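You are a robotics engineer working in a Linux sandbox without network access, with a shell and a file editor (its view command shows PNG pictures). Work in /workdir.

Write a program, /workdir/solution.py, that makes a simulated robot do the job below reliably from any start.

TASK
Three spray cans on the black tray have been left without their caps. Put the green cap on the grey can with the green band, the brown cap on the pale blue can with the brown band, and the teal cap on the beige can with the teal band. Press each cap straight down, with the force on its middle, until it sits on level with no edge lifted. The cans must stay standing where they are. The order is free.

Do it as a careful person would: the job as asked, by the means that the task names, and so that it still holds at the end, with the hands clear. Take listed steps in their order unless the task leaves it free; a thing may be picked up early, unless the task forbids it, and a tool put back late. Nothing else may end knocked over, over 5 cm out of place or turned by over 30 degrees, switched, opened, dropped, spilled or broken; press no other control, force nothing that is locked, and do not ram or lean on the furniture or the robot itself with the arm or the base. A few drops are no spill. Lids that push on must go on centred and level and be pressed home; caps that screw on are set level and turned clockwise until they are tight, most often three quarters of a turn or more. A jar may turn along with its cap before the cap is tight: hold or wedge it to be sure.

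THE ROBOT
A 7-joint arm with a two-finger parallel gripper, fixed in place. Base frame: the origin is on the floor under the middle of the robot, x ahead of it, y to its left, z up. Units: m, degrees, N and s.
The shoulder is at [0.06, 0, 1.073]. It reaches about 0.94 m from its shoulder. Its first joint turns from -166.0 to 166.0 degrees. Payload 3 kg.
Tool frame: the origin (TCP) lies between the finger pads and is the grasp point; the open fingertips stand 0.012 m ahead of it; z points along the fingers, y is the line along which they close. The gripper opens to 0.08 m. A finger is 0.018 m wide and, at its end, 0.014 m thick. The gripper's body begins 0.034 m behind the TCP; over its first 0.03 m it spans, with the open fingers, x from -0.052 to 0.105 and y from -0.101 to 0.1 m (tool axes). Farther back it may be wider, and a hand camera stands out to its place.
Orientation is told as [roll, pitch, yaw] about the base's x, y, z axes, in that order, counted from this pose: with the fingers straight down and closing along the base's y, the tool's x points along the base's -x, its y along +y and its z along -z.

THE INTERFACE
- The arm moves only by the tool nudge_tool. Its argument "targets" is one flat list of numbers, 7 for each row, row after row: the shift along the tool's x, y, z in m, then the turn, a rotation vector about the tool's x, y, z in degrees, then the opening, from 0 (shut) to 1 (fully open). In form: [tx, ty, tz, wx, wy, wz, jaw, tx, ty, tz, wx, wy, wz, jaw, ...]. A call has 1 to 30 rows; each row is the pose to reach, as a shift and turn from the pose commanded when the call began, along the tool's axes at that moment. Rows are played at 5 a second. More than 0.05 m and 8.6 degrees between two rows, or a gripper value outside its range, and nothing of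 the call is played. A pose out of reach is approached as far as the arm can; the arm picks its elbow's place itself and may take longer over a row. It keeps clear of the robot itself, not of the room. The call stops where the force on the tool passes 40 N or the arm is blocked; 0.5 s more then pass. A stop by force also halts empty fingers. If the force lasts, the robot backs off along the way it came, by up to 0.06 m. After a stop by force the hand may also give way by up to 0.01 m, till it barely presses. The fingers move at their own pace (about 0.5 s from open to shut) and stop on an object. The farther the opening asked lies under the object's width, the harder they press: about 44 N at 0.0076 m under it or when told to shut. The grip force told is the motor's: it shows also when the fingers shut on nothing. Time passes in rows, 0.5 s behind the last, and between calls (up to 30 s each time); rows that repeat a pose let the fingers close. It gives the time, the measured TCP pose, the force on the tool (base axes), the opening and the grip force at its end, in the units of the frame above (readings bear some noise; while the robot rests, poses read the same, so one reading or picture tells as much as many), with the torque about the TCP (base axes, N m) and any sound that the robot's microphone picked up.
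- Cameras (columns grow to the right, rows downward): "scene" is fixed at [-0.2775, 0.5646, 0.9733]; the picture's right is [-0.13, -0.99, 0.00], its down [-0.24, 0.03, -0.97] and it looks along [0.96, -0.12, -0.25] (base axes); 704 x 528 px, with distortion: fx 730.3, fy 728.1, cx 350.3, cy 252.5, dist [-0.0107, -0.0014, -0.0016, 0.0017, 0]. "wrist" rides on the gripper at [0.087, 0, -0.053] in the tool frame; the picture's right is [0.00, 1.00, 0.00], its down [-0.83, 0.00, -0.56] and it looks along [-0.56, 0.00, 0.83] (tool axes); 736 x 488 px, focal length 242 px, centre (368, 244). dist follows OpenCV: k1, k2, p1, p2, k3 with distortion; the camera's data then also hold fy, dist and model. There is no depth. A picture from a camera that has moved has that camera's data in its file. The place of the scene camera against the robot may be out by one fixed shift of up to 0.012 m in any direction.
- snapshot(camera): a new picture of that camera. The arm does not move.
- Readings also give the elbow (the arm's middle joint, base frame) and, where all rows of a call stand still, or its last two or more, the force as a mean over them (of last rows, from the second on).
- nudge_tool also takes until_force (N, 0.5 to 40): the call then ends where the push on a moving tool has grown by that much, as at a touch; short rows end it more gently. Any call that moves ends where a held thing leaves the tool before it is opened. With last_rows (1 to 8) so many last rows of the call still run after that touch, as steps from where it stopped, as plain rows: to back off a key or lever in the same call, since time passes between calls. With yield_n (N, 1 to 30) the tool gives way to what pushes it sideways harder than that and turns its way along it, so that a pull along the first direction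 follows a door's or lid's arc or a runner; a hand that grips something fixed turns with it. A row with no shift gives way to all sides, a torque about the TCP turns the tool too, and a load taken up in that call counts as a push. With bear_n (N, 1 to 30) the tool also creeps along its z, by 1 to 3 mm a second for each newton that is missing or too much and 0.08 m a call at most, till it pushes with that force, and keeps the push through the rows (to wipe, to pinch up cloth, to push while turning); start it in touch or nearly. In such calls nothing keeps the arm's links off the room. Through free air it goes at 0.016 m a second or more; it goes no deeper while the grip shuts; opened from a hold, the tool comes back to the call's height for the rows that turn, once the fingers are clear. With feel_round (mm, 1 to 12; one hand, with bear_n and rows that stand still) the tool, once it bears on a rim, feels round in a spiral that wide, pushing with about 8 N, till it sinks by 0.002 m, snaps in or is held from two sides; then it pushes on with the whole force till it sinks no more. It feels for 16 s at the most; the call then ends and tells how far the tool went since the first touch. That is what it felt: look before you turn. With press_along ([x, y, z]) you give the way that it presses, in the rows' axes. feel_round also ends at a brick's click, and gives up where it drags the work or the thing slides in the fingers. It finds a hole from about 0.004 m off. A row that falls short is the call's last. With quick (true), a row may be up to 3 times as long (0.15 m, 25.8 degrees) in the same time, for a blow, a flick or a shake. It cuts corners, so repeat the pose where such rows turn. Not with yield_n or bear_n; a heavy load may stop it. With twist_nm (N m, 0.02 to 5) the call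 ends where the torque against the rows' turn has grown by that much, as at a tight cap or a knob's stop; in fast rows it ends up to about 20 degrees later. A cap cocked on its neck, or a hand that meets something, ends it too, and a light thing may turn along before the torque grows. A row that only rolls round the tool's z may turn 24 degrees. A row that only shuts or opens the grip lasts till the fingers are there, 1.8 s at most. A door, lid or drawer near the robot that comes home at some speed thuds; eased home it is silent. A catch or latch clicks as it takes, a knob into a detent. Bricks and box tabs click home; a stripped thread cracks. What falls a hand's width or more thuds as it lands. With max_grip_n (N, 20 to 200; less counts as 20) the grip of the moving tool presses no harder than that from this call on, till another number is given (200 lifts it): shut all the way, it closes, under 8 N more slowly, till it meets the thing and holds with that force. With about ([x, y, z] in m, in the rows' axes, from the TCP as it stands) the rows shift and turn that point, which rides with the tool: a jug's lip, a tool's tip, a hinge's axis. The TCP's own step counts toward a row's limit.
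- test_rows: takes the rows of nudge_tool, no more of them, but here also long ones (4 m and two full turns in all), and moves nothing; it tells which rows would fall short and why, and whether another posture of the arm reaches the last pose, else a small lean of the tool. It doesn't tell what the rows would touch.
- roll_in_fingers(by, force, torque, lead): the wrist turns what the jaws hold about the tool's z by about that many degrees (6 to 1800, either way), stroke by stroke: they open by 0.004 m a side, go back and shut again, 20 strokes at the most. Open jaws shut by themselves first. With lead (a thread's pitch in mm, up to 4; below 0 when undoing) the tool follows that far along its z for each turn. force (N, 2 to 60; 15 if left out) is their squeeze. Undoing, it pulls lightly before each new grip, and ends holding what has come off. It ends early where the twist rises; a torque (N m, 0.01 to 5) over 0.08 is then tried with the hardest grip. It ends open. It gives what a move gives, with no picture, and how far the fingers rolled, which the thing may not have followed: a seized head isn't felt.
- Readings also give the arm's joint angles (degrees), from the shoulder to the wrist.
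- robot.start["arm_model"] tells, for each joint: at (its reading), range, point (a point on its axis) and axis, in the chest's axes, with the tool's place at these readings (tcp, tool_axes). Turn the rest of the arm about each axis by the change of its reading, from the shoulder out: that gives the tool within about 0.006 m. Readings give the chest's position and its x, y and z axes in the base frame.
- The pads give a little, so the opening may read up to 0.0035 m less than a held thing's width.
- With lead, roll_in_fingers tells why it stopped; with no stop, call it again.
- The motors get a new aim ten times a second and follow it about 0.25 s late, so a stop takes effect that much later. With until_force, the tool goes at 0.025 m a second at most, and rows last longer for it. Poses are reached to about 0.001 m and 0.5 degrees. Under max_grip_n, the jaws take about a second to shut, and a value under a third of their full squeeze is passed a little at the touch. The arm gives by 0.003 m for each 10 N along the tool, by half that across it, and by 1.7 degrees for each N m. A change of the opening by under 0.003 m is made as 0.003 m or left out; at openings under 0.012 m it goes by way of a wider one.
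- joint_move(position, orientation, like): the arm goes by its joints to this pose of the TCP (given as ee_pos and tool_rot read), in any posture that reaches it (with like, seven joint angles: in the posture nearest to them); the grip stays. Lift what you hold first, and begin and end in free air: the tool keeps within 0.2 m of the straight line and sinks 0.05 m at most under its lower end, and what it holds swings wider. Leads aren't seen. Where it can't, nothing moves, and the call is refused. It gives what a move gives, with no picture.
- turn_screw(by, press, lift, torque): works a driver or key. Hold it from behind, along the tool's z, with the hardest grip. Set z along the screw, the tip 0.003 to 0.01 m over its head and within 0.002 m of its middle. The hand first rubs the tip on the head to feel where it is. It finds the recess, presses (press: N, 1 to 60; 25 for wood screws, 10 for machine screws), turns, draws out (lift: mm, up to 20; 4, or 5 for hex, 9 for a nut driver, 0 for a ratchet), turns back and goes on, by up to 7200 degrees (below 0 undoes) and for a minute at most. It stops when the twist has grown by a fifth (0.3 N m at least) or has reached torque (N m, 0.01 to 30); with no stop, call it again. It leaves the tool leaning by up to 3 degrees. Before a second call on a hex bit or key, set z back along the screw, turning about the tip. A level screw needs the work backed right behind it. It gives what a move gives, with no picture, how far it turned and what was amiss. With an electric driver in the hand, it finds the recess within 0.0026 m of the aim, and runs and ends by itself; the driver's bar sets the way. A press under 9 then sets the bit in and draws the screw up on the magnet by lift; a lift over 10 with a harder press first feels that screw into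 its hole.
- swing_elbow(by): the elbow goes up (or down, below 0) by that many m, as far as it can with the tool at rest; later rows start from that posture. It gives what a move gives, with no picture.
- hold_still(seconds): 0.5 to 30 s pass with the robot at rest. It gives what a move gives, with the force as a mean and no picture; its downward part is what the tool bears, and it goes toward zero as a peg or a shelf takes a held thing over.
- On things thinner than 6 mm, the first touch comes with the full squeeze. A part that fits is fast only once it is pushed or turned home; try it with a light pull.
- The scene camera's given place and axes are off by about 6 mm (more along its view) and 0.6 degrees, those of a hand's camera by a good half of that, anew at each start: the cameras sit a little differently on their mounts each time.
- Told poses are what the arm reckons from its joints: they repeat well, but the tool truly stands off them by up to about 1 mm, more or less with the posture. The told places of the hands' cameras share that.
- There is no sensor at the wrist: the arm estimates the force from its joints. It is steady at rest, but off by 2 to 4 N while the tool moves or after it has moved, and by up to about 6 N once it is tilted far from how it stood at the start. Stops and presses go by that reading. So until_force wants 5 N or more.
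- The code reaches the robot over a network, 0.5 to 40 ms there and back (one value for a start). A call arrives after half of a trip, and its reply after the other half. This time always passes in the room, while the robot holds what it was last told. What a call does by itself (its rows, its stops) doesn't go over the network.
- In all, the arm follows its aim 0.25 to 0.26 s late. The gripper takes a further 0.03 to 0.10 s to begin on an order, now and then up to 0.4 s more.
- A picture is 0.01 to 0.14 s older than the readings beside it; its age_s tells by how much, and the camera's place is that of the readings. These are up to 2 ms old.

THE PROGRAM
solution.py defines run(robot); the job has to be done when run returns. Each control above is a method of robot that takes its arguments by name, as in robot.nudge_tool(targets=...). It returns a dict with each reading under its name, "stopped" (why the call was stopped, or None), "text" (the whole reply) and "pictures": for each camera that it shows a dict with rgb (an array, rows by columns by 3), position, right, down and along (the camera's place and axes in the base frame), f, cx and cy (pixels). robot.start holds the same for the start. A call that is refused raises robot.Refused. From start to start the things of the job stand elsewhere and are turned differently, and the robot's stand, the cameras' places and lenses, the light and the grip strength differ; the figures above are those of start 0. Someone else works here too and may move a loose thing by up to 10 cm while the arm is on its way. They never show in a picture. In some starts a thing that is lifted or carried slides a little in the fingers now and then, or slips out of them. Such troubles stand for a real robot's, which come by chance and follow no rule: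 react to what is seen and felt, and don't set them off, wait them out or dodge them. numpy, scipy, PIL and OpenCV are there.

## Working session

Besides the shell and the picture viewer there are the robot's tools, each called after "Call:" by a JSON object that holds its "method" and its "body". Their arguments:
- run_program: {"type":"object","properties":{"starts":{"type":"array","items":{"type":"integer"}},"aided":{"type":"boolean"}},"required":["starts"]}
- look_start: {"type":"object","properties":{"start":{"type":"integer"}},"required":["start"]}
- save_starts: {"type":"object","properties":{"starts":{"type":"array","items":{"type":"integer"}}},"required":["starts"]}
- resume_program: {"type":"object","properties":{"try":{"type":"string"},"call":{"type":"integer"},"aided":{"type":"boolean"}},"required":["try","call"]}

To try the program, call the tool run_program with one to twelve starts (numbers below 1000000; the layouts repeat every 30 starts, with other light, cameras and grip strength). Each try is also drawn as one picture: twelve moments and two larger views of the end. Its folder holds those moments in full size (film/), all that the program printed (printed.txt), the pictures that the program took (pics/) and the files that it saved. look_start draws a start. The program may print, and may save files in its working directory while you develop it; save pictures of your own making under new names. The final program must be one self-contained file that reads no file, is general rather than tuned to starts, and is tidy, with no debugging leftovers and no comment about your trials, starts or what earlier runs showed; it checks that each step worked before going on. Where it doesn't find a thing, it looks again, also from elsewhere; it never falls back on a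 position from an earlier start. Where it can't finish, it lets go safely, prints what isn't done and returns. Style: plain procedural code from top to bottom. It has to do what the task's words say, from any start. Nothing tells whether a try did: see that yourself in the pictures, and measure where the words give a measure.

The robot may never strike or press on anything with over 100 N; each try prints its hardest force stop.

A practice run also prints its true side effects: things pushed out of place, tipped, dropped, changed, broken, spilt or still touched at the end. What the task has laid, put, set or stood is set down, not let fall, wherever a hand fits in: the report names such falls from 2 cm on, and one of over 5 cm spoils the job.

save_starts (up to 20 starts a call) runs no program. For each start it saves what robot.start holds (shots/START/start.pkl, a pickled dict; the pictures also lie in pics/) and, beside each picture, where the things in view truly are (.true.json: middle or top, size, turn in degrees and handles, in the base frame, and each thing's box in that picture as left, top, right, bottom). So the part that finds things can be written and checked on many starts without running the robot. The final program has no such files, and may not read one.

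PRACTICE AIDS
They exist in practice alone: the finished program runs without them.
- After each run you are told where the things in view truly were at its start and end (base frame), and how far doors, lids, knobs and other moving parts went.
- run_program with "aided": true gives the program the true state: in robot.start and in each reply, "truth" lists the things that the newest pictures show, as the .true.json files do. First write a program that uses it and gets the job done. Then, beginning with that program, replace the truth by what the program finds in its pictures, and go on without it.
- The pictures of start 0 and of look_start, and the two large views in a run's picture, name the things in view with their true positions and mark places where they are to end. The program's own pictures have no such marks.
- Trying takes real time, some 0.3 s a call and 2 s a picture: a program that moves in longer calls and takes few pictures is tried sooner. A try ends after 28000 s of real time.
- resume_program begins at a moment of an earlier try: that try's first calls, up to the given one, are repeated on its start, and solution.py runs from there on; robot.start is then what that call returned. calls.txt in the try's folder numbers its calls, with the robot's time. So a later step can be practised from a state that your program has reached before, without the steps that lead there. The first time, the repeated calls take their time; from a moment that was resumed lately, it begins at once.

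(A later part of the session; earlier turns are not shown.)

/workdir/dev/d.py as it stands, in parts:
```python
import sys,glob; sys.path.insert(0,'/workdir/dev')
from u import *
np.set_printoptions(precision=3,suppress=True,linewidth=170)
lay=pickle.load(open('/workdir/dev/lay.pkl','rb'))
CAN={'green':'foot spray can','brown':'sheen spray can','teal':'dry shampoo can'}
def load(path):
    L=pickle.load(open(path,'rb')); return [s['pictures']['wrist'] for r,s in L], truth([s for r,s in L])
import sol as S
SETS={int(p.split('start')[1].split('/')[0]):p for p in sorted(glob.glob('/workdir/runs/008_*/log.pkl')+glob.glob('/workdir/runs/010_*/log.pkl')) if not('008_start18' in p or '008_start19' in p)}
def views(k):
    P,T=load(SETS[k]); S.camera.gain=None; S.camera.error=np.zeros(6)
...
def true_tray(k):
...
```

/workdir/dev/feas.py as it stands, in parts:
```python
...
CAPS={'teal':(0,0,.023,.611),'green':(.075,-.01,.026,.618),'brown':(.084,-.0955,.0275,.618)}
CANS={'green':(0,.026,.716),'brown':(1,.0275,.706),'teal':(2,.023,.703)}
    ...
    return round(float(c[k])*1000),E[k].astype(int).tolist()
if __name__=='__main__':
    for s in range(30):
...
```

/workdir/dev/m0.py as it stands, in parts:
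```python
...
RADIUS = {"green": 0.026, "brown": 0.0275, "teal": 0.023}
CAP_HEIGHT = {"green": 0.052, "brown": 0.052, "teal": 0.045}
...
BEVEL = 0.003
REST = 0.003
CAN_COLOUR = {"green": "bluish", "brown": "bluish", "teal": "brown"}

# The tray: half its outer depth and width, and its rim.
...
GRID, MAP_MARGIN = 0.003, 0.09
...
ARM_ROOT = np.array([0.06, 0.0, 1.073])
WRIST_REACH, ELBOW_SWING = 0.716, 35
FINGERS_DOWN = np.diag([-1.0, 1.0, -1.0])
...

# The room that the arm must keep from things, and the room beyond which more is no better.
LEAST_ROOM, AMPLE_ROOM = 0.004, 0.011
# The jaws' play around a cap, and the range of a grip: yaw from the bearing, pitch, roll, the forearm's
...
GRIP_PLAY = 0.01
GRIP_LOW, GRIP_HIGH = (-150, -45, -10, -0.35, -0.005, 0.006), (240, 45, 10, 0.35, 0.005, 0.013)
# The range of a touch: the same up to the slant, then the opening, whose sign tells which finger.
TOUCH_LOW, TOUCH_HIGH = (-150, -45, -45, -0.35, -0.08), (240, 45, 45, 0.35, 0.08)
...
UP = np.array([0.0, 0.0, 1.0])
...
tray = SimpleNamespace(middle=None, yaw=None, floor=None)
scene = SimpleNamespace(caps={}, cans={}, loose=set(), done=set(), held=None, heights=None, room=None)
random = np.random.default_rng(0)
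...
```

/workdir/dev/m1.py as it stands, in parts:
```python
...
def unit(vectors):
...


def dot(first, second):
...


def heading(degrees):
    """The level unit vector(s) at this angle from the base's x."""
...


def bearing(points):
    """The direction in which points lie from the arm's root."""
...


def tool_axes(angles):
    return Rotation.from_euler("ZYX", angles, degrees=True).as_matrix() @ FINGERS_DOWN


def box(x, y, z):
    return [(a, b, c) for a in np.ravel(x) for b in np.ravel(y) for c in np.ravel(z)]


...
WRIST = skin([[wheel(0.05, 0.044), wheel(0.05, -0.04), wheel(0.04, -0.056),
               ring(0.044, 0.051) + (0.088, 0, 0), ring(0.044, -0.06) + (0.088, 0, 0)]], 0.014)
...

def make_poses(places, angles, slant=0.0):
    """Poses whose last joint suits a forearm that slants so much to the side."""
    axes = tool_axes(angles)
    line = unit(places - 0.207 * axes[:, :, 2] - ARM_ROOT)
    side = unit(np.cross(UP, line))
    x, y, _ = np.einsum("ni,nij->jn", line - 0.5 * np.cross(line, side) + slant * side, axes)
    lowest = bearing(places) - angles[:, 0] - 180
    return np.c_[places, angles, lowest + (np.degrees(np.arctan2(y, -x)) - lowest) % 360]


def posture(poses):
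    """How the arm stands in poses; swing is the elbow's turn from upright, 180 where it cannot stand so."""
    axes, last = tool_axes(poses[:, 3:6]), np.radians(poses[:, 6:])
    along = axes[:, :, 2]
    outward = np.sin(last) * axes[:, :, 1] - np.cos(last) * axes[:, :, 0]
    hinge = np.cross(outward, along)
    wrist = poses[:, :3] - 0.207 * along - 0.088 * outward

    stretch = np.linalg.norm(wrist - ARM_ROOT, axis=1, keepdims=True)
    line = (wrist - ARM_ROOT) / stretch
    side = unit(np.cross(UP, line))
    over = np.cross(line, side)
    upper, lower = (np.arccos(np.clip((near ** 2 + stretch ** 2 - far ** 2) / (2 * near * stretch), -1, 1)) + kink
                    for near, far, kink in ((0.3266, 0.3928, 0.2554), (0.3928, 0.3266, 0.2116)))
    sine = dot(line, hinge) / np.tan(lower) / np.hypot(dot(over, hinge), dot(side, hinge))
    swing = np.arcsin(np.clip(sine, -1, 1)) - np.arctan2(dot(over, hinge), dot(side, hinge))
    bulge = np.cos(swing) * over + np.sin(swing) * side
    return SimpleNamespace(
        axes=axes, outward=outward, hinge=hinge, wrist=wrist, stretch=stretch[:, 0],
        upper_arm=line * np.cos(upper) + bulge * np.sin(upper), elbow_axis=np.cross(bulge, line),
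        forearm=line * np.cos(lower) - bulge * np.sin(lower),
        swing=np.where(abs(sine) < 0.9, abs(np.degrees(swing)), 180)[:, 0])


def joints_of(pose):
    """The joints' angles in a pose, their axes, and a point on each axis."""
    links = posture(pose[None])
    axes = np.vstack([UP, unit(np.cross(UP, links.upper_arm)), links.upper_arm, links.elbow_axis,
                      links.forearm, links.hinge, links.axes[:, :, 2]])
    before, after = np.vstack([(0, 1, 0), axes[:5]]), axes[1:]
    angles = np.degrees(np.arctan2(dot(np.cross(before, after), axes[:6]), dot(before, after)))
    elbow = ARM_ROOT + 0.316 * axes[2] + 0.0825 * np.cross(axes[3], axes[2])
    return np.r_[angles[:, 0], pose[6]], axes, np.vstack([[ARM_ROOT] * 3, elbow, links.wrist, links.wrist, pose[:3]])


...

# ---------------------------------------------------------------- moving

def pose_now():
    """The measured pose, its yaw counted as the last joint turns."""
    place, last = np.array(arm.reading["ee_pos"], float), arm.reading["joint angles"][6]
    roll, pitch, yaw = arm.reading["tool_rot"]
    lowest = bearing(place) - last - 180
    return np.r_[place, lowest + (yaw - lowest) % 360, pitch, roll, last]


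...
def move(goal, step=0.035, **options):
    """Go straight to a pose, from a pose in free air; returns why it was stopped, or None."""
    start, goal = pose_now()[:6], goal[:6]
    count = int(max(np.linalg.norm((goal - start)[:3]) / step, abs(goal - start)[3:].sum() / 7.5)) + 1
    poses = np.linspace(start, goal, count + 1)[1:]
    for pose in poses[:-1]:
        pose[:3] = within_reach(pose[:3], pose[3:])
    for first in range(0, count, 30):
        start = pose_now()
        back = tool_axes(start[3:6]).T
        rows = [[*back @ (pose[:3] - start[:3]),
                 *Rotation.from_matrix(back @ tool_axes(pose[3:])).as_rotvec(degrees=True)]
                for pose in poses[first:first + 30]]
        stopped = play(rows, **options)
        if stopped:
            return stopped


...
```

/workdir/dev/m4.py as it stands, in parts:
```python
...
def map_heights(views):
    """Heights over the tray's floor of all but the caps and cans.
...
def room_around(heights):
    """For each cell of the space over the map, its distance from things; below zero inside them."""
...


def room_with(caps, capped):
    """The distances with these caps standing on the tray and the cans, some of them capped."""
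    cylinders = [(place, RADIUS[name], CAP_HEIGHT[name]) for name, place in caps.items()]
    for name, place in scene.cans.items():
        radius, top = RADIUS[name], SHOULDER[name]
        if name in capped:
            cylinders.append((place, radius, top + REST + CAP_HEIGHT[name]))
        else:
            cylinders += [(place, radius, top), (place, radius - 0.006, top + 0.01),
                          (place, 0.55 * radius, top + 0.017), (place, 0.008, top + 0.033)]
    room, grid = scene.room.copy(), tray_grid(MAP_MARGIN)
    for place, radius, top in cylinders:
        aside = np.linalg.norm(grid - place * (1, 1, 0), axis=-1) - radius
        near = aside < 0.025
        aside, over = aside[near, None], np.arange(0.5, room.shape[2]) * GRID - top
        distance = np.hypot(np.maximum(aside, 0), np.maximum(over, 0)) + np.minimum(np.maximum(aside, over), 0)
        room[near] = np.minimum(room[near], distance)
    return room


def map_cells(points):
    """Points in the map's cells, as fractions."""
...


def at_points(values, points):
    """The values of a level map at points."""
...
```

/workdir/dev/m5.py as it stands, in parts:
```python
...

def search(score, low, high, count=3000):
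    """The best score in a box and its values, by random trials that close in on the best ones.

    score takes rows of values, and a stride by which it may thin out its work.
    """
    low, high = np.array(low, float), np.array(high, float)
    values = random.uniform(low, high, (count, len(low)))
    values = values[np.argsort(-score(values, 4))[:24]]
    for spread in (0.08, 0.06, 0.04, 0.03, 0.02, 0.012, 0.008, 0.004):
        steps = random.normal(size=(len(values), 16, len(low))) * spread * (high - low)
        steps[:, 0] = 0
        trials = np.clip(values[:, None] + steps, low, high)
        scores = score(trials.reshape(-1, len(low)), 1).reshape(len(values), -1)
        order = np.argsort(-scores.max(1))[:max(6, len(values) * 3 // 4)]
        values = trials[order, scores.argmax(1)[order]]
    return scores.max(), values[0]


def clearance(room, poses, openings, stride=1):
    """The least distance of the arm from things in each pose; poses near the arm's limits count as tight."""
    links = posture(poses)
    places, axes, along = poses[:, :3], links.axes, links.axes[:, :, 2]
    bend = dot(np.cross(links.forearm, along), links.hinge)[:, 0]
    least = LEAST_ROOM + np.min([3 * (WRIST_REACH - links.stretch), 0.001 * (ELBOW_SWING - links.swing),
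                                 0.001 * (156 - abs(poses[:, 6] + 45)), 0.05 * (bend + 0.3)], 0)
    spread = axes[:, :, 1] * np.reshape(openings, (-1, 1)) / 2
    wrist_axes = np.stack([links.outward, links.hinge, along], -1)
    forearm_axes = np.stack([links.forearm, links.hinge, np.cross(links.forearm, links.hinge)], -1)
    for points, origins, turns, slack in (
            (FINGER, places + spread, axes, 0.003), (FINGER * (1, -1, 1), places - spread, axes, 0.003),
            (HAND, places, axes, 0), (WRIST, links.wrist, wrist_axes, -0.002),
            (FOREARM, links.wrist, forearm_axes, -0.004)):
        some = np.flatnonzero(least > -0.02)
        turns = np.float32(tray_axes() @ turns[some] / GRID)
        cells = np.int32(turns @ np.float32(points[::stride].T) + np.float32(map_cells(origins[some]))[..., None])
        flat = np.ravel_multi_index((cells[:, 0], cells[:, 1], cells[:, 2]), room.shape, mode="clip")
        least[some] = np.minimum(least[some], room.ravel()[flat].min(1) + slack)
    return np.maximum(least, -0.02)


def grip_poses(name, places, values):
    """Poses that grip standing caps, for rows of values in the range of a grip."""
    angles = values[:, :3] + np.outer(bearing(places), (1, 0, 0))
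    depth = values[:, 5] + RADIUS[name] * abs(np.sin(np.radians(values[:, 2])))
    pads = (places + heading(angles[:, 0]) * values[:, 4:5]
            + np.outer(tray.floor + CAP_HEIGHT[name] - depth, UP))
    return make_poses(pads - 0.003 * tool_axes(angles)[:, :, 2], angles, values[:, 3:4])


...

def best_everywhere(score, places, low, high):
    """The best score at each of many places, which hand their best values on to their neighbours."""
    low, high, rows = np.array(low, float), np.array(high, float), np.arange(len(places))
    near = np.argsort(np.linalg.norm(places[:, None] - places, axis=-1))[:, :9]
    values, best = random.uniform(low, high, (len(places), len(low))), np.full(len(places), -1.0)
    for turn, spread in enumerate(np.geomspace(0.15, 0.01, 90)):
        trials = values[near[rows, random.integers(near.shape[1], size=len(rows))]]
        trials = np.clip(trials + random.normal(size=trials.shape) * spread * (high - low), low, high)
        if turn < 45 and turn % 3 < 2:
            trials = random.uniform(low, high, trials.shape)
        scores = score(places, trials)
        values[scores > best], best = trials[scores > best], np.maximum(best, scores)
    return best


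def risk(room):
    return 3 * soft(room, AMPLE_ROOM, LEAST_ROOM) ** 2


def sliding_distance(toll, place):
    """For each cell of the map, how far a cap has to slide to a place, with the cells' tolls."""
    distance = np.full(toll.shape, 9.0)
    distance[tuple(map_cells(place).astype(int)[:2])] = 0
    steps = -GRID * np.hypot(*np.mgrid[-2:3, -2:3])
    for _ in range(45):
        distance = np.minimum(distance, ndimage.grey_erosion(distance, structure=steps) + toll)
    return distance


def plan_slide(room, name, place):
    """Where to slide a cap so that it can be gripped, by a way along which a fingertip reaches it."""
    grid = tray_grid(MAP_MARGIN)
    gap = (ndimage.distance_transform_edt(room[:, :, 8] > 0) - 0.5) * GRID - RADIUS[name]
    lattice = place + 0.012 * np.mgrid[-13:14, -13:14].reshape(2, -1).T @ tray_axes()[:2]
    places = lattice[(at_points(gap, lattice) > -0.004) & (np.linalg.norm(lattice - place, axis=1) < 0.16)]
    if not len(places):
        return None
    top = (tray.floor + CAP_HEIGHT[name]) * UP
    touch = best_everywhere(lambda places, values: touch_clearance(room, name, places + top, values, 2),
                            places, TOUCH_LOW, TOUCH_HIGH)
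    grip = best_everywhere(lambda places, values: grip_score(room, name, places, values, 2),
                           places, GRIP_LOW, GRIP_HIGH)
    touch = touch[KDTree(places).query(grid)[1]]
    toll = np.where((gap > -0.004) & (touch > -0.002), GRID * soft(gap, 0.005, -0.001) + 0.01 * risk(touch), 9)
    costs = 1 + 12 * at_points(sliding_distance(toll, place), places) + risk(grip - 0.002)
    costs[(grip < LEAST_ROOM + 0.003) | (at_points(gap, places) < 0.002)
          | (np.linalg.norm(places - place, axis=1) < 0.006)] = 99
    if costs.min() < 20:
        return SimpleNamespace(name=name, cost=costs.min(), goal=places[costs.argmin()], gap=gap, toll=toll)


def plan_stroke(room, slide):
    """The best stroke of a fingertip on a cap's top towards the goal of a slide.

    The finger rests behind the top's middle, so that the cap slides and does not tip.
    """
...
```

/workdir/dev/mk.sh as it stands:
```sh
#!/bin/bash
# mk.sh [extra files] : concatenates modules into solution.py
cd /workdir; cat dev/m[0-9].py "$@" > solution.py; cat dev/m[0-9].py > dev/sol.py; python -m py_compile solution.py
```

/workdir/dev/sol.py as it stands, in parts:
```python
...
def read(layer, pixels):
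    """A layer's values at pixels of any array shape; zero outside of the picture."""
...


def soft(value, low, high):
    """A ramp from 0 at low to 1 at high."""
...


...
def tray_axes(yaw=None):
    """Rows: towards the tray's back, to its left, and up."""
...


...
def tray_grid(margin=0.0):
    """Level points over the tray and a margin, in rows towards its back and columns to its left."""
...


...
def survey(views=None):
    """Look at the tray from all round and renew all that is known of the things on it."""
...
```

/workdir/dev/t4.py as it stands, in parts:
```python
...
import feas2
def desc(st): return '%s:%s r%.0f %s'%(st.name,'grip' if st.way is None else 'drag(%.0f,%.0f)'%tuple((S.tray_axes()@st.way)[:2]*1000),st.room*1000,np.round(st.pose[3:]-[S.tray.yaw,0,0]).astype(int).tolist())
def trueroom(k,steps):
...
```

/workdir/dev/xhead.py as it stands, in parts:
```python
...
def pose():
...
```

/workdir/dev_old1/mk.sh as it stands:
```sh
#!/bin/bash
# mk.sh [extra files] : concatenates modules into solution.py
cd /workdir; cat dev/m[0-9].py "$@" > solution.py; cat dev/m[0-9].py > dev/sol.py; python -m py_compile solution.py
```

View /tmp/a.png

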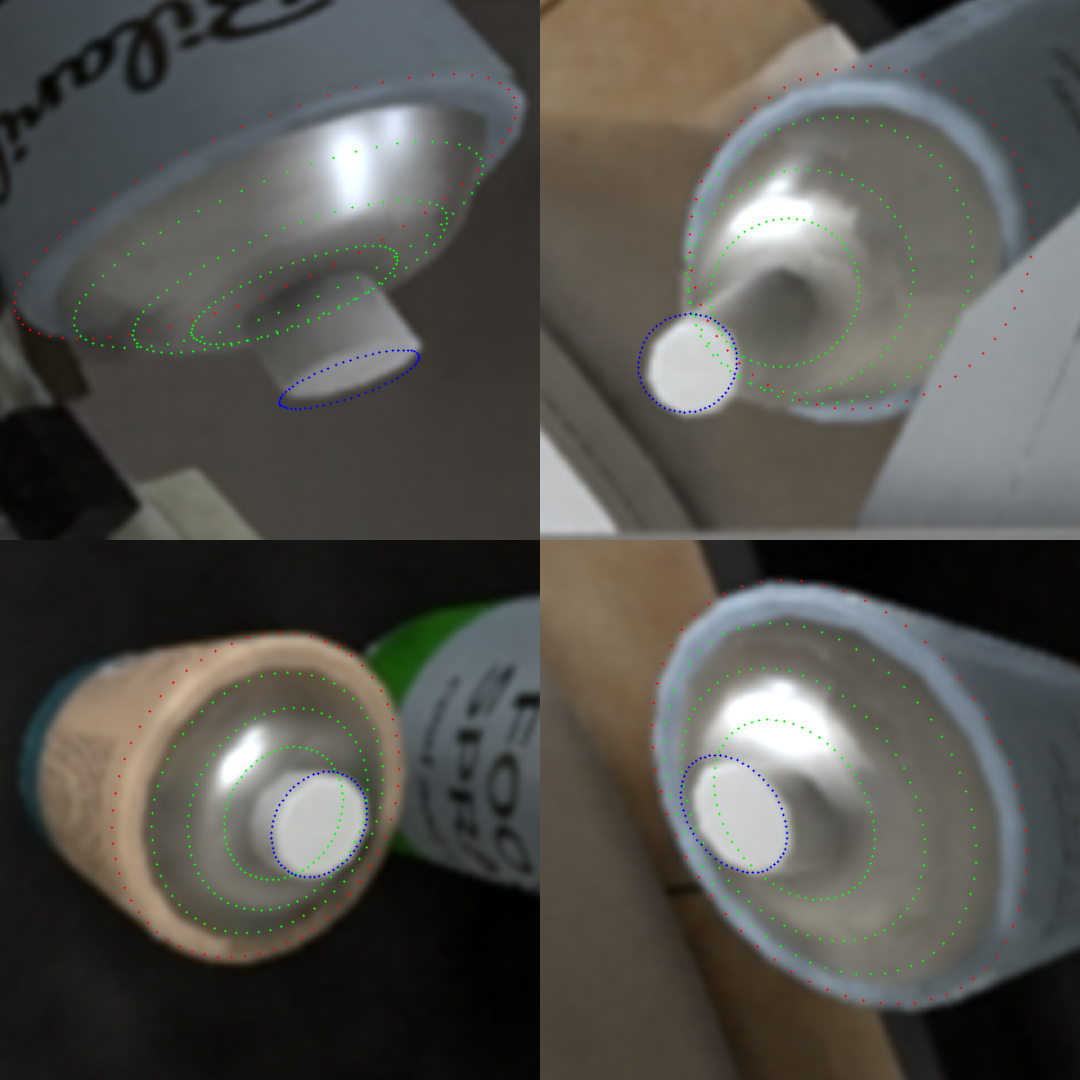

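```bash
cd /workdir/dev; python - <<'E'
s=open('m0.py').read()
s=s.replace('''# The room that the arm must keep from things, and the room beyond which more is no better.
LEAST_ROOM, AMPLE_ROOM = 0.004, 0.011''','''# The room between the arm and the things around it: the least, a fair and an ample one.
LEAST_ROOM, FAIR_ROOM, AMPLE_ROOM = 0.002, 0.005, 0.011''')
s=s.replace("(-150, -45, -10, -0.35, -0.005, 0.006), (240, 45","(-150, -45, -10, -0.35, -0.005, 0.006), (240, 45")
s=s.replace("REST = 0.003\n","REST = 0.003\nFRICTION = 0.42\n")
s=s.replace("caps={}, cans={},","caps={}, cans={}, fallen={},")
open('m0.py','w').write(s)

s=open('m1.py').read()
a=s.index('def make_poses'); b=s.index('def posture')
s=s[:a]+'''def make_poses(places, axes, slant=0.0):
    """Poses for the tool's places and axes, whose last joint suits a forearm that slants so much to the side."""
    line = unit(places - 0.207 * axes[:, :, 2] - ARM_ROOT)
    side = unit(np.cross(UP, line))
    x, y, _ = np.einsum("ni,nij->jn", line - 0.5 * np.cross(line, side) + slant * side, axes)
    last = nearest_angle(np.degrees(np.arctan2(y, -x)), -45)
    yaw, pitch, roll = np.degrees([np.arctan2(-axes[:, 1, 0], -axes[:, 0, 0]), np.arcsin(axes[:, 2, 0].clip(-1, 1)),
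                                   np.arctan2(axes[:, 2, 1], -axes[:, 2, 2])])
    return np.c_[places, nearest_angle(yaw, bearing(places) - last), pitch, roll, last]


'''+s[b:]
s=s.replace('''def tool_axes(angles):''','''def nearest_angle(angle, to):
    """The angle, give or take whole turns, that is nearest to another."""
    return to + (angle - to + 180) % 360 - 180


def tool_axes(angles):''')
a=s.index('def joints_of'); b=s.index('# ---------------------------------------------------------------- moving')
s=s[:a]+'''def joint_axes(links):
    return np.stack([UP + 0 * links.hinge, unit(np.cross(UP, links.upper_arm)), links.upper_arm,
                     links.elbow_axis, links.forearm, links.hinge, links.axes[:, :, 2]], 1)


def joint_angles(pose):
    axes = joint_axes(posture(pose[None]))[0]
    before, after = np.vstack([(0, 1, 0), axes[:5]]), axes[1:]
    return np.r_[np.degrees(np.arctan2(dot(np.cross(before, after), axes[:6]), dot(before, after)))[:, 0], pose[6]]


def shifted(poses, ways, parts=1):
    """The poses after straight shifts, which the arm makes with the least motion of its joints."""
    for _ in range(parts):
        links = posture(poses)
        axes, root = joint_axes(links), ARM_ROOT + 0 * links.wrist
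        elbow = root + 0.316 * links.upper_arm + 0.0825 * np.cross(links.elbow_axis, links.upper_arm)
        points = np.stack([root, root, root, elbow, links.wrist, links.wrist, poses[:, :3]], 1)
        rates = np.dstack([np.cross(axes, poses[:, None, :3] - points), axes])
        last = np.linalg.solve(rates.transpose(0, 2, 1) @ rates + 1e-6 * np.eye(6), rates[:, 6, :, None])[:, :3, 0]
        poses = poses + np.c_[ways + 0 * last, 0 * last, np.degrees(dot(last, ways))] / parts
    return poses


def within_reach(place, angles):
    """The pose at a place, drawn in towards the robot as far as the arm needs."""
    poses = make_poses(place[None], tool_axes(angles)[None])
    while posture(poses).stretch > WRIST_REACH + 0.001:
        poses[0, :3] += 0.002 * unit((ARM_ROOT - place) * (1, 1, 0.1))
    return poses[0]


'''+s[b:]
s=s.replace('''    lowest = bearing(place) - last - 180
    return np.r_[place, lowest + (yaw - lowest) % 360, pitch, roll, last]''','''    return np.r_[place, nearest_angle(yaw, bearing(place) - last), pitch, roll, last]''')
s=s.replace("pose[:3] = within_reach(pose[:3], pose[3:])","pose[:3] = within_reach(pose[:3], pose[3:])[:3]")
open('m1.py','w').write(s)

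s=open('m4.py').read()
s=s.replace('''            cylinders += [(place, radius, top), (place, radius - 0.006, top + 0.01),
                          (place, 0.55 * radius, top + 0.017), (place, 0.008, top + 0.033)]''','''            cylinders += [(place, share * radius, top + height)
                          for share, height in ((1, -0.001), (0.8, 0.006), (0.62, 0.012), (0.4, 0.035))]''')
open('m4.py','w').write(s)

s=open('m5.py').read()
s=s.replace("least = LEAST_ROOM + np.min([3 * (WRIST","least = FAIR_ROOM + np.min([3 * (WRIST").replace('''swing),
                                 0.001''','''swing),
                                0.001''')
a=s.index('def grip_poses'); b=s.index('def best_everywhere')
s=s[:a]+'''def grip_poses(name, middles, frame, values):
    """Poses that grip caps with these middles and this frame, for rows of values in the range of a grip."""
    angles = values[:, :3] + np.outer(bearing(middles), (1, 0, 0))
    axes = frame @ tool_axes(angles)
    depth = values[:, 5] + RADIUS[name] * abs(np.sin(np.radians(values[:, 2])))
    pads = heading(angles[:, 0]) * values[:, 4:5] + np.outer(CAP_HEIGHT[name] / 2 - depth, UP)
    return make_poses(middles + pads @ frame.T - 0.003 * axes[:, :, 2], axes, values[:, 3:4])


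def grip_score(room, name, middles, frame, values, stride):
    """Room comes first; straight, centred and deep grips are better."""
    least = clearance(room, grip_poses(name, middles, frame, values), 2 * RADIUS[name] + GRIP_PLAY, stride)
    return np.minimum(least, AMPLE_ROOM) - abs(values) @ (0, 4e-5, 2e-4, 0.002, 0.2, -0.2)


def plan_grip(room, name, middle, axis=UP):
    """The best grip on a cap."""
    frame, opening = frame_of(axis), 2 * RADIUS[name] + GRIP_PLAY
    _, values = search(lambda values, stride: grip_score(room, name, middle, frame, values, stride),
                       GRIP_LOW, GRIP_HIGH, 15000)
    poses = grip_poses(name, middle, frame, values[None])
    return SimpleNamespace(name=name, middle=middle, axis=axis, pose=poses[0], opening=opening, way=None,
                           room=clearance(room, poses, opening)[0])


def touch_poses(points, values):
    """Poses in which one fingertip rests on points, for rows of values in the range of a touch."""
    axes = tool_axes(values[:, :3] + np.outer(bearing(points), (1, 0, 0)))
    tips = np.c_[-np.tanh(30 * axes[:, 2, :2]) * (0.008, 0.006), np.full(len(axes), 0.012)]
    tips[:, 1] += values[:, 4] / 2 + 0.007 * np.sign(values[:, 4])
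    return make_poses(points - np.einsum("nij,nj->ni", axes, tips), axes, values[:, 3:4])


def touch_clearance(room, name, poses, values, stride=1):
    """The clearance of such touches on a cap's top, which the other finger must not meet."""
    openings, lowest = abs(values[:, 4]), poses[:, 5] * np.sign(values[:, 4]) < -6
    return np.where(lowest | (openings > 2 * RADIUS[name] + 0.016), clearance(room, poses, openings, stride), -0.02)


'''+s[b:s.index('def risk')]+'''def risk(room):
    """What it costs, counted in steps, to work with so little room."""
    return 2 * (np.maximum(AMPLE_ROOM - room, 0) / (AMPLE_ROOM - FAIR_ROOM)) ** 2


def sliding_distance(toll, place):
    """For each cell of the map, how far a cap has to slide to a place, with the cells' tolls."""
    distance = np.full(toll.shape, 9.0)
    distance[tuple(map_cells(place).astype(int)[:2])] = 0
    steps = -GRID * np.hypot(*np.mgrid[-2:3, -2:3])
    for _ in range(45):
        distance = np.minimum(distance, ndimage.grey_erosion(distance, structure=steps) + toll)
    return distance


def plan_stroke(room, name, middle, gap, distance):
    """The stroke of a fingertip on a cap's top that best lessens a distance, and does not tip the cap."""
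    radius, least_gap = RADIUS[name], min(at_points(gap, middle), 0.003) - 0.0011
    lean = FRICTION * CAP_HEIGHT[name]

    def strokes(values):
        ways = heading(values[:, 5])
        aside = values[:, 7:8] * ways + values[:, 8:] * np.cross(UP, ways)
        return touch_poses(middle + aside + CAP_HEIGHT[name] / 2 * UP, values), ways * values[:, 6:7]

    def rooms(values, stride):
        poses, ways = strokes(values)
        least, parts = touch_clearance(room, name, poses, values, stride), 4 if stride == 1 else 1
        for _ in range(parts):
            poses = shifted(poses, ways / parts)
            least = np.minimum(least, touch_clearance(room, name, poses, values, stride))
        return least

    def score(values, stride):
        ways = heading(values[:, 5]) * values[:, 6:7]
        gain = np.minimum(at_points(distance, middle) - at_points(distance, middle + ways), 1.5 * values[:, 6])
        gaps = at_points(gap, middle + ways[:, None] * np.linspace(0.1, 1, 10)[:, None]).min(1)
        off_middle = np.maximum(np.hypot(values[:, 7], values[:, 8]) + 0.003, np.hypot(values[:, 7] + lean, values[:, 8]))
        fits = (gain > 0.005) & (gaps >= least_gap) & (off_middle < radius - 0.004)
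        scores = 0.2 * (gain - off_middle) - abs(values[:, 1:4]) @ (1e-5, 1e-5, 0.002)
        if fits.any():
            scores[fits] -= 0.004 * risk(rooms(values[fits], stride))
        return np.where(fits, scores, -9)

    best, values = search(score, (*TOUCH_LOW, -90, 0.008, -0.018, -0.018), (*TOUCH_HIGH, 360, 0.09, 0.002, 0.018), 150000)
    poses, ways = strokes(values[None])
    return SimpleNamespace(name=name, middle=middle, axis=UP, pose=poses[0], opening=abs(values[4]), way=ways[0],
                           room=rooms(values[None], 1)[0] if best > -9 else -1)


def plan_slide(room, name, middle):
    """Strokes that slide a cap to where it can be gripped; none if there is no such way."""
    gap = (ndimage.distance_transform_edt(room[:, :, 8] > 0) - 0.5) * GRID - RADIUS[name]
    lattice = middle + 0.012 * np.mgrid[-13:14, -13:14].reshape(2, -1).T @ tray_axes()[:2]
    places = lattice[(at_points(gap, lattice) > -0.004) & (np.linalg.norm(lattice - middle, axis=1) < 0.16)]
    if not len(places):
        return []
    top = CAP_HEIGHT[name] / 2 * UP
    touch = best_everywhere(
        lambda places, values: touch_clearance(room, name, touch_poses(places + top, values), values, 2),
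        places, TOUCH_LOW, TOUCH_HIGH)
    grip = best_everywhere(lambda places, values: grip_score(room, name, places, np.eye(3), values, 2),
                           places, GRIP_LOW, GRIP_HIGH)
    touch = touch[KDTree(places).query(tray_grid(MAP_MARGIN) + middle * UP)[1]]
    toll = np.where((gap > -0.004) & (touch > -0.006), GRID * soft(gap, 0.005, -0.001) + 0.003 * risk(touch), 9)
    grip = ndimage.minimum(grip, np.arange(len(grip)), np.arange(len(grip))) if False else grip
    costs = 15 * at_points(sliding_distance(toll, middle), places) + risk(grip - 0.003)
    costs[(at_points(gap, places) < 0.003) | (np.linalg.norm(places - middle, axis=1) < 0.006)] = 99
    if costs.min() > 20:
        return []
    goal, strokes = places[costs.argmin()], []
    distance = sliding_distance(toll, goal)
    while np.linalg.norm(goal - middle) > 0.007 and len(strokes) < 8:
        stroke = plan_stroke(room, name, middle, gap, distance)
        if stroke.room < LEAST_ROOM:
            break
        strokes.append(stroke)
        middle = middle + stroke.way
    return strokes


def plan_steps():
    """Grips and strokes, in order, that get the most caps on their cans with the most room."""
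    queue, best = [(0.0, 0.0, [], dict(scene.caps))], (0, 0.0, [])
    for _ in range(25):
        if not queue:
            break
        queue.sort(key=lambda entry: entry[0])
        _, cost, steps, caps = queue.pop(0)
        best = max(best, (len(scene.caps) - len(caps), -cost, steps), key=lambda entry: entry[:2])
        if not caps:
            break
        capped = scene.done | scene.loose | set(scene.caps) - set(caps)
        options = []
        for name, middle in caps.items():
            others = {other: caps[other] for other in caps if other != name}
            room = room_with(others, capped)
            grip = plan_grip(room, name, middle)
            if grip.room >= LEAST_ROOM:
                options.append(([grip], others))
            if risk(grip.room) > 1.5 and not (steps and steps[-1].name == name and grip.room >= FAIR_ROOM):
                strokes = plan_slide(room, name, middle)
                if strokes:
                    options.append((strokes, {**others, name: strokes[-1].middle + strokes[-1].way}))
        stuck = len(caps) - len({added[0].name for added, _ in options})
        for added, after in options:
            total = cost + sum(1 + risk(step.room) for step in added)
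            queue.append((total + 5 * len(after) + 5 * stuck, total, steps + added, after))
    return best[2]


'''
s=s.replace('''    grip = ndimage.minimum(grip, np.arange(len(grip)), np.arange(len(grip))) if False else grip\n''','')
open('m5.py','w').write(s)
s=open('m1.py').read()
s=s.replace('''def box(x''','''def frame_of(axis):
    """The least turn that brings the upright onto an axis, as a matrix."""
    return Rotation.align_vectors([axis], [UP])[0].as_matrix()


def box(x''')
open('m1.py','w').write(s)
E
./mk.sh; cat > t6.py <<'E'
"""planning on true geometry"""
from d import *
import feas, time, os
def desc(st): return '%s:%s r%.0f %s'%(st.name[0],'G' if st.way is None else 'D(%.0f,%.0f)'%tuple((S.tray_axes()@st.way)[:2]*1000),st.room*1000,str(np.round(np.r_[st.pose[3:6]-[S.tray.yaw,0,0]]).astype(int).tolist()).replace(' ',''))
if not os.path.exists('/tmp/room.npy'):
    import t1
    V,T,S.scene.caps,S.scene.cans=t1.survey(50,False); np.save('/tmp/room.npy',S.room_around(S.map_heights(V)))
ROOM=np.load('/tmp/room.npy')
def setup(k):
    a,t,c=true_tray(k); S.tray.middle=c; S.tray.yaw=a; S.tray.floor=.566; A=S.tray_axes(); S.scene.room=ROOM
    S.scene.caps={n:t+np.array([u,v,.566+S.CAP_HEIGHT[n]/2])@A for n,(u,v,_,_) in feas.CAPS.items()}; S.scene.cans={n:np.r_[lay[k][2][i],0] for n,(i,_,_) in feas.CANS.items()}; S.scene.done=set()
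if __name__=="__main__":
  for k in map(int,sys.argv[1:]):
    setup(k); t0=time.time(); st=S.plan_steps()
    print(k,'ok' if sum(s.way is None for s in st)==3 else 'FAIL','%.0fs'%(time.time()-t0),' '.join(map(desc,st)),flush=True)
E
export OMP_NUM_THREADS=1 OPENBLAS_NUM_THREADS=1; python t6.py 8; (timeout 500 python t6.py 29 1 2 11 > /tmp/p1.txt 2>&1 &) ; timeout 500 python t6.py 18 19 5 13 14; cat /tmp/p1.txt
```

```text
8 ok 1s t:G r18 [-9,0,0] g:G r11 [41,-24,0] b:G r7 [-114,19,1]
18 FAIL 13s g:D(-18,18) r11 [27,-25,16] g:D(-5,25) r11 [37,-18,12] g:D(-10,7) r14 [33,-29,11] g:G r8 [46,-17,0] t:G r10 [115,-9,-1]
19 ok 9s t:G r12 [-118,12,0] b:D(-11,9) r13 [44,-21,1] b:D(-45,5) r10 [136,25,9] b:G r12 [52,-9,-1] g:D(-13,16) r11 [-20,-24,-15] g:D(-10,-26) r12 [157,12,3] g:D(-49,0) r11 [81,-4,-2] g:G r12 [96,7,0]
5 ok 7s t:G r10 [8,7,1] b:D(-24,20) r11 [159,13,12] b:G r11 [44,-2,0] g:D(-9,9) r10 [-16,-7,-6] g:D(-15,3) r10 [19,-14,23] g:D(-8,2) r10 [167,9,4] g:G r10 [10,-1,1]
13 ok 7s t:G r15 [9,9,0] g:D(-20,12) r12 [16,-24,18] g:G r14 [1,0,0] b:G r4 [52,-7,-6]
14 ok 9s g:G r7 [9,-13,5] t:G r12 [-75,3,0] b:D(-18,37) r7 [35,-15,-7] b:D(-2,9) r7 [66,15,-40] b:G r12 [-11,-1,1]
29 ok 15s t:G r9 [93,-1,-4] g:D(-7,7) r10 [-110,26,-2] g:D(-17,14) r10 [-111,26,-7] g:D(-27,-11) r7 [97,-1,-7] g:D(-18,-33) r11 [159,5,-32] g:G r12 [67,-4,0] b:D(-24,34) r10 [41,-29,14] b:D(-20,-21) r13 [47,-18,8] b:D(-29,10) r11 [178,13,15] b:G r13 [48,-4,0]
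```

```bash
sleep 25; cat /tmp/p1.txt; cd /workdir/dev; cat > t15.py <<'E'
from t6 import *
k,name=int(sys.argv[1]),sys.argv[2]
for capped in (set(),{'teal'},{'teal','green'}):
    setup(k); room=S.room_with({} if len(capped)!=1 else {'green':S.scene.caps['green']},capped)
    for _ in range(3):
        t0=time.time(); st=S.plan_slide(room,name,S.scene.caps[name]); print(capped,'%.0fs'%(time.time()-t0),' '.join(map(desc,st)),flush=True)
E
export OMP_NUM_THREADS=1 OPENBLAS_NUM_THREADS=1; python t15.py 18 brown
```

```text
29 ok 15s t:G r9 [93,-1,-4] g:D(-7,7) r10 [-110,26,-2] g:D(-17,14) r10 [-111,26,-7] g:D(-27,-11) r7 [97,-1,-7] g:D(-18,-33) r11 [159,5,-32] g:G r12 [67,-4,0] b:D(-24,34) r10 [41,-29,14] b:D(-20,-21) r13 [47,-18,8] b:D(-29,10) r11 [178,13,15] b:G r13 [48,-4,0]
1 ok 48s g:D(-21,52) r7 [8,-25,7] g:D(-10,-4) r11 [33,-30,12] g:G r10 [31,-23,2] b:D(-9,2) r9 [162,27,7] b:D(3,7) r11 [5,-24,-16] b:D(-3,68) r2 [155,20,-27] b:D(-5,17) r4 [196,27,-9] b:D(-11,18) r12 [25,-24,11] b:D(-21,39) r6 [-129,25,-11] b:G r10 [35,-24,7] t:G r8 [106,6,0]
2 ok 2s t:G r12 [7,2,0] g:G r10 [45,-23,0] b:G r4 [-117,12,5]
11 ok 9s t:G r11 [109,1,-2] g:D(-24,-15) r9 [-129,31,-9] g:D(-38,-8) r12 [11,-21,15] g:G r11 [74,-5,-1] b:D(-33,16) r12 [57,-14,-6] b:D(-17,7) r11 [185,14,-3] b:D(-11,0) r14 [-20,-6,29] b:G r12 [44,-5,0]
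set() 1s 
set() 1s 
set() 1s 
{'teal'} 0s 
{'teal'} 0s 
{'teal'} 1s 
{'teal', 'green'} 1s 
{'teal', 'green'} 0s 
{'teal', 'green'} 1s 
```

```bash
cd /workdir/dev; cat > t16.py <<'E'
from t6 import *
setup(18); name='brown'; room=S.room_with({},set()); m=S.scene.caps[name]; top=.026*S.UP; A=S.tray_axes()
for du in (.012,0,-.012,-.024):
    o=[]
    for dv in (-.012,0,.012,.024,.036,.048,.06):
        p=m+top+du*A[0]+dv*A[1]
        o.append(max(S.search(lambda v,st:S.touch_clearance(room,name,S.touch_poses(p,v),v,st),S.TOUCH_LOW,S.TOUCH_HIGH,30000)[0] for _ in range(2)))
    print(du,(np.array(o)*1000).round(1))
lat=m+.012*np.mgrid[-13:14,-13:14].reshape(2,-1).T@A[:2]; gap=(S.ndimage.distance_transform_edt(room[:,:,8]>0)-.5)*S.GRID-S.RADIUS[name]
ok=(S.at_points(gap,lat)>-.004)&(np.linalg.norm(lat-m,axis=1)<.16); pl=lat[ok]
t=S.best_everywhere(lambda p,v:S.touch_clearance(room,name,S.touch_poses(p+top,v),v,2),pl,S.TOUCH_LOW,S.TOUCH_HIGH)
M=np.full(len(lat),np.nan); M[ok]=t*1000; print(M.reshape(27,27)[14:10:-1,12:19].round(1)); print((S.at_points(gap,lat).reshape(27,27)[14:10:-1,12:19]*1000).round(1))
E
export OMP_NUM_THREADS=1 OPENBLAS_NUM_THREADS=1; python t16.py
```

```text
0.012 [-2.  -4.4 -1.5 -1.   1.5  3.   9.9]
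0 [ 3.3 -0.5  2.7  4.1  2.7 11.9 16.5]
-0.012 [ 4.2  1.7  2.4  7.4 12.  17.2 21.6]
-0.024 [ 5.3  1.5  3.4  9.3 11.1 19.1 24.6]
[[  nan  -9.3  -9.2  -8.   -2.    0.6   3. ]
 [  nan -11.4  -5.5  -5.1  -0.6   4.7   4.8]
 [  nan   0.2   1.7   0.6   0.9   8.8  13.4]
 [  nan   0.4  -1.1   6.2   6.5  16.4  18.9]]
[[-8.   4.  16.  28.  27.6 17.9  9.2]
 [-8.   4.  16.  28.  34.8 26.2 17.9]
 [-8.   4.  16.  28.  37.4 34.8 27.6]
 [-8.   4.  16.  22.3 26.2 31.7 38.1]]
```

```bash
cd /workdir/dev; cat > t17.py <<'E'
from t6 import *
random=S.random
def de(score,low,high,count=3000,size=64,gens=50,pb=.25):
    low,high=np.array(low,float),np.array(high,float)
    values=random.uniform(low,high,(count,len(low))); values=values[np.argsort(-score(values,4))[:size]]; scores=score(values,1)
    for _ in range(gens):
        near=np.argsort(np.linalg.norm((values[:,None]-values)/(high-low),axis=-1))[:,:10]; rows=np.arange(size)
        a,b=values[near[rows,random.integers(10,size=(2,size))]]
        lead=values[near[rows,scores[near].argmax(1)]] if pb==0 else values[np.argsort(-scores)[random.integers(int(size*pb),size=size)]]
        f=random.uniform(.3,.9,(size,1))
        trials=np.clip(values+f*(lead-values+a-b)+random.normal(size=values.shape)*.003*(high-low),low,high); new=score(trials,1)
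        values[new>scores],scores=trials[new>scores],np.maximum(new,scores)
    return scores.max(),values[scores.argmax()]
def es(score,low,high,count=3000,n=12,lam=32,gens=16):
    low,high=np.array(low,float),np.array(high,float); d=len(low)
    values=random.uniform(low,high,(count,d)); values=values[np.argsort(-score(values,4))[:n]]
    C=np.tile(np.diag((.05*(high-low))**2),(n,1,1))
    for g in range(gens):
        steps=random.normal(size=(len(values),lam,d))@np.linalg.cholesky(C).transpose(0,2,1); steps[:,0]=0
        trials=np.clip(values[:,None]+steps,low,high); sc=score(trials.reshape(-1,d),1).reshape(len(values),lam)
        order=np.argsort(-sc,1)[:,:lam//4]; rows=np.arange(len(values))[:,None]; good=trials[rows,order]-values[:,None]
        C=.55*C+.45*good.transpose(0,2,1)@good/good.shape[1]
        keep=np.argsort(-sc.max(1))[:max(4,len(values)-1)]; values,C=trials[rows,order][keep,0],C[keep]
    return sc.max(),values[0]
cases=[]
def mk(k,name,kind,du=0,dv=0):
    def f(opt):
        setup(k); room=S.room_with({},set()); m=S.scene.caps[name]+np.array([du,dv,0])@S.tray_axes(); p=m+.026*S.UP
        if kind=='t': return opt(lambda v,st:S.touch_clearance(room,name,S.touch_poses(p,v),v,st),S.TOUCH_LOW,S.TOUCH_HIGH,10000)[0]
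        return opt(lambda v,st:S.grip_score(room,name,m,np.eye(3),v,st),S.GRIP_LOW,S.GRIP_HIGH,10000)[0]
    return f
cases=[mk(18,'brown','t'),mk(18,'brown','t',-.012,.012),mk(1,'brown','t'),mk(5,'green','g'),mk(2,'brown','g')]
import functools as ft
for nm,opt in (('old',S.search),('de',de),('de0',ft.partial(de,pb=0)),('es',es),('es24',ft.partial(es,n=20,gens=24))):
    t0=time.time(); R=np.array([[c(opt) for _ in range(8)] for c in cases])*1000
    print(nm,'%.2fs'%((time.time()-t0)/40),'mean',R.mean(1).round(1),'min',R.min(1).round(1),'max',R.max(1).round(1),flush=True)
E
export OMP_NUM_THREADS=1 OPENBLAS_NUM_THREADS=1; python t17.py
python - <<'E'
s=open('m5.py').read()
old=s[s.index("        cells = np.int32(turns @"):s.index("    return np.maximum(least, -0.02)")]
new='''        cells = turns @ np.float32(points[::stride].T) + np.float32(map_cells(origins[some]))[..., None]
        rooms = room.ravel()[np.ravel_multi_index(tuple(np.int32(cells).swapaxes(0, 1)), room.shape, mode="clip")]
        if stride == 1:
            pose, point = np.nonzero(rooms < np.minimum(rooms.min(1, keepdims=True) + GRID, 0.02))
            rooms[pose, point] = ndimage.map_coordinates(room, cells[pose, :, point].T - 0.5, order=1, mode="nearest")
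        least[some] = np.minimum(least[some], rooms.min(1) + slack)
'''
open('m5.py','w').write(s.replace(old,new))
E
./mk.sh; python t17.py
```

```text
old 0.08s mean [-1.1  2.2 10.8  4.6  6.1] min [-2.  -0.5  7.1  3.5  5.6] max [-0.5  3.9 13.5  5.4  7.6]
de 0.15s mean [-1.8  2.3 11.1  5.   6.6] min [-3.6  1.   5.7  4.6  5.7] max [-0.5  3.9 12.6  5.4  7.6]
de0 0.17s mean [ 0.3  3.2 12.3  4.9  7. ] min [-1.8  1.1  8.4  4.3  6.1] max [ 1.3  5.4 13.5  5.4  7.8]
es 0.14s mean [ 0.5  4.2 12.7  5.   7.1] min [-1.5  2.4 11.7  4.5  6.1] max [ 1.3  5.8 13.6  5.7  7.7]
es24 0.24s mean [ 0.6  5.4 13.5  5.7  7.6] min [-1.1  3.  11.9  4.7  7.2] max [ 1.4  5.8 14.3  6.5  7.8]
old 0.10s mean [-0.7  3.  10.2  4.8  6.4] min [-1.3  1.7  5.3  3.5  5.9] max [ 0.   5.2 12.6  6.1  6.9]
de 0.17s mean [-1.6  3.6 11.3  5.1  6.6] min [-3.7  1.3  6.9  4.8  6.3] max [-0.1  5.5 14.1  5.7  6.9]
de0 0.19s mean [ 0.5  4.2 12.7  5.   6.8] min [-1.4  3.1 10.6  3.6  6.5] max [ 1.4  5.5 14.5  6.   7.1]
es 0.15s mean [ 1.1  4.5 13.3  5.6  6.8] min [-0.6  2.  11.3  5.   6.3] max [ 1.7  5.7 14.3  6.2  7.1]
es24 0.28s mean [ 1.4  5.9 14.3  6.   7.2] min [ 0.4  5.8 13.1  5.5  7.1] max [ 1.7  5.9 14.6  6.2  7.3]
```

```bash
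cd /workdir/dev; python - <<'E'
s=open('m5.py').read()
a=s.index('def search'); b=s.index('def clearance')
s=s[:a]+'''def search(score, low, high, count=3000):
    """The best score in a box and its values. The best of many random trials climb on, each with
    steps that are spread like its last good ones.

    score takes rows of values, and a stride by which it may thin out its work.
    """
    low, span = np.array(low, float), np.subtract(high, low)
    values = random.random((count, len(low)))
    values = values[np.argsort(-score(low + values * span, 4))[:20]]
    spread = np.tile(0.05 ** 2 * np.eye(len(low)), (len(values), 1, 1))
    for _ in range(24):
        steps = random.normal(size=(len(values), 32, len(low))) @ np.linalg.cholesky(spread).transpose(0, 2, 1)
        steps[:, 0] = 0
        trials = np.clip(values[:, None] + steps, 0, 1)
        scores = score(low + trials.reshape(-1, len(low)) * span, 1).reshape(len(values), -1)
        good = np.take_along_axis(trials, np.argsort(-scores)[:, :8, None], 1) - values[:, None]
        spread = 0.55 * spread + 0.45 * good.transpose(0, 2, 1) @ good / 8
        kept = np.argsort(-scores.max(1))[:max(4, len(values) - 1)]
        values, spread = (values + good[:, 0])[kept], spread[kept]
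    return scores.max(), low + values[0] * span


'''+s[b:]
a=s.index('def best_everywhere'); b=s.index('def risk')
s=s[:a]+'''def best_everywhere(score, places, low, high):
    """The best score at each of many places, which hand their best values on to their neighbours."""
    low, span, rows = np.array(low, float), np.subtract(high, low), np.arange(len(places))
    near = np.argsort(np.linalg.norm(places[:, None] - places, axis=-1))[:, :13]
    values, best = random.random((len(places), len(low))), np.full(len(places), -1.0)
    for turn, spread in enumerate(np.geomspace(0.12, 0.005, 200)):
        first, second = values[near[rows, random.integers(near.shape[1], size=(2, len(rows)))]]
        trials = first + spread * random.normal(size=first.shape) + (turn % 2) * (values - second)
        trials = random.random(trials.shape) if turn < 60 and turn % 3 < 2 else trials.clip(0, 1)
        scores = score(places, low + trials * span)
        values[scores > best], best = trials[scores > best], np.maximum(best, scores)
    return best


'''+s[b:]
s=s.replace("(touch > -0.006)","(touch > -0.012)").replace("0.003 * risk(touch), 9)","0.002 * np.minimum(risk(touch), 6), 9)")
s=s.replace('''        middle = middle + stroke.way
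''','''        middle = middle + stroke.way
        if plan_grip(room, name, middle).room > AMPLE_ROOM - 0.002:
            break
''')
open('m5.py','w').write(s)
s=open('m0.py').read()
s=s.replace("0.716, 35","0.717, 35").replace("0.002, 0.005, 0.011","0.001, 0.005, 0.011")
open('m0.py','w').write(s)
s=open('m1.py').read()
s=s.replace("stretch > WRIST_REACH + 0.001","stretch > WRIST_REACH")
open('m1.py','w').write(s)
E
./mk.sh; export OMP_NUM_THREADS=1 OPENBLAS_NUM_THREADS=1; (timeout 500 python t6.py 29 1 2 11 8 > /tmp/p1.txt 2>&1 &) ; timeout 500 python t6.py 18 18 5 13 14; cat /tmp/p1.txt
```

```text
18 ok 75s g:D(-13,30) r10 [35,-19,0] g:D(-11,19) r12 [28,-27,9] g:G r6 [46,-22,1] b:D(-1,39) r2 [-3,-20,8] b:D(-12,31) r9 [14,-20,6] b:D(-6,33) r10 [26,-23,10] b:D(-17,24) r10 [34,-27,7] b:G r7 [41,-24,5] t:G r8 [-58,1,-1]
18 ok 106s g:D(-18,24) r11 [35,-22,2] g:D(-12,18) r13 [36,-20,6] b:D(1,8) r5 [-3,-21,-8] b:D(-1,19) r4 [4,-19,4] b:D(1,14) r8 [11,-17,5] b:D(-12,25) r9 [17,-24,4] b:D(-18,-18) r11 [30,-17,9] b:D(-12,-1) r12 [26,-13,6] b:D(-9,-8) r8 [19,-7,-23] b:D(-9,9) r9 [26,-4,4] g:G r11 [41,-15,0] t:G r11 [116,-6,-1] b:D(-17,36) r7 [27,-4,9] b:G r11 [117,0,0]
5 ok 20s t:G r11 [8,9,0] g:G r4 [9,-10,4] b:G r6 [57,-8,-6]
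13 ok 16s t:G r11 [15,4,0] b:G r5 [68,-19,0] g:D(-37,13) r10 [21,-18,4] g:G r11 [11,5,0]
14 ok 11s t:G r11 [20,10,0] g:G r7 [14,-13,7] b:G r4 [54,-5,-7]
29 ok 29s t:G r11 [99,0,-3] g:D(-20,13) r11 [-118,28,-3] g:D(-37,-8) r10 [91,-13,-12] g:G r11 [55,-10,0] b:D(-45,24) r10 [40,-22,0] b:G r11 [49,-16,0]
1 ok 83s t:G r11 [109,6,1] g:D(-20,24) r11 [17,-24,10] g:D(-27,-27) r11 [36,-18,1] g:D(-18,14) r10 [26,-4,8] g:D(-15,12) r11 [29,-7,20] g:G r11 [35,2,1] b:D(-5,38) r8 [10,-24,-12] b:D(-3,11) r9 [17,-23,-11] b:D(-2,14) r9 [-2,-17,12] b:D(-10,31) r10 [9,-21,9] b:D(-25,13) r11 [24,-22,9] b:D(-26,-5) r11 [36,-17,11] b:G r11 [26,-3,0]
2 ok 2s t:G r15 [1,0,0] g:G r11 [43,-26,1] b:G r6 [-113,18,2]
11 ok 26s t:G r12 [170,0,0] g:D(-36,-6) r11 [22,-33,23] g:D(-12,7) r12 [151,5,0] g:G r11 [59,-13,0] b:D(-39,24) r11 [56,-14,-7] b:G r9 [34,-11,0]
8 ok 3s t:G r17 [-6,0,0] g:G r11 [44,-27,0] b:G r8 [-113,23,1]
```

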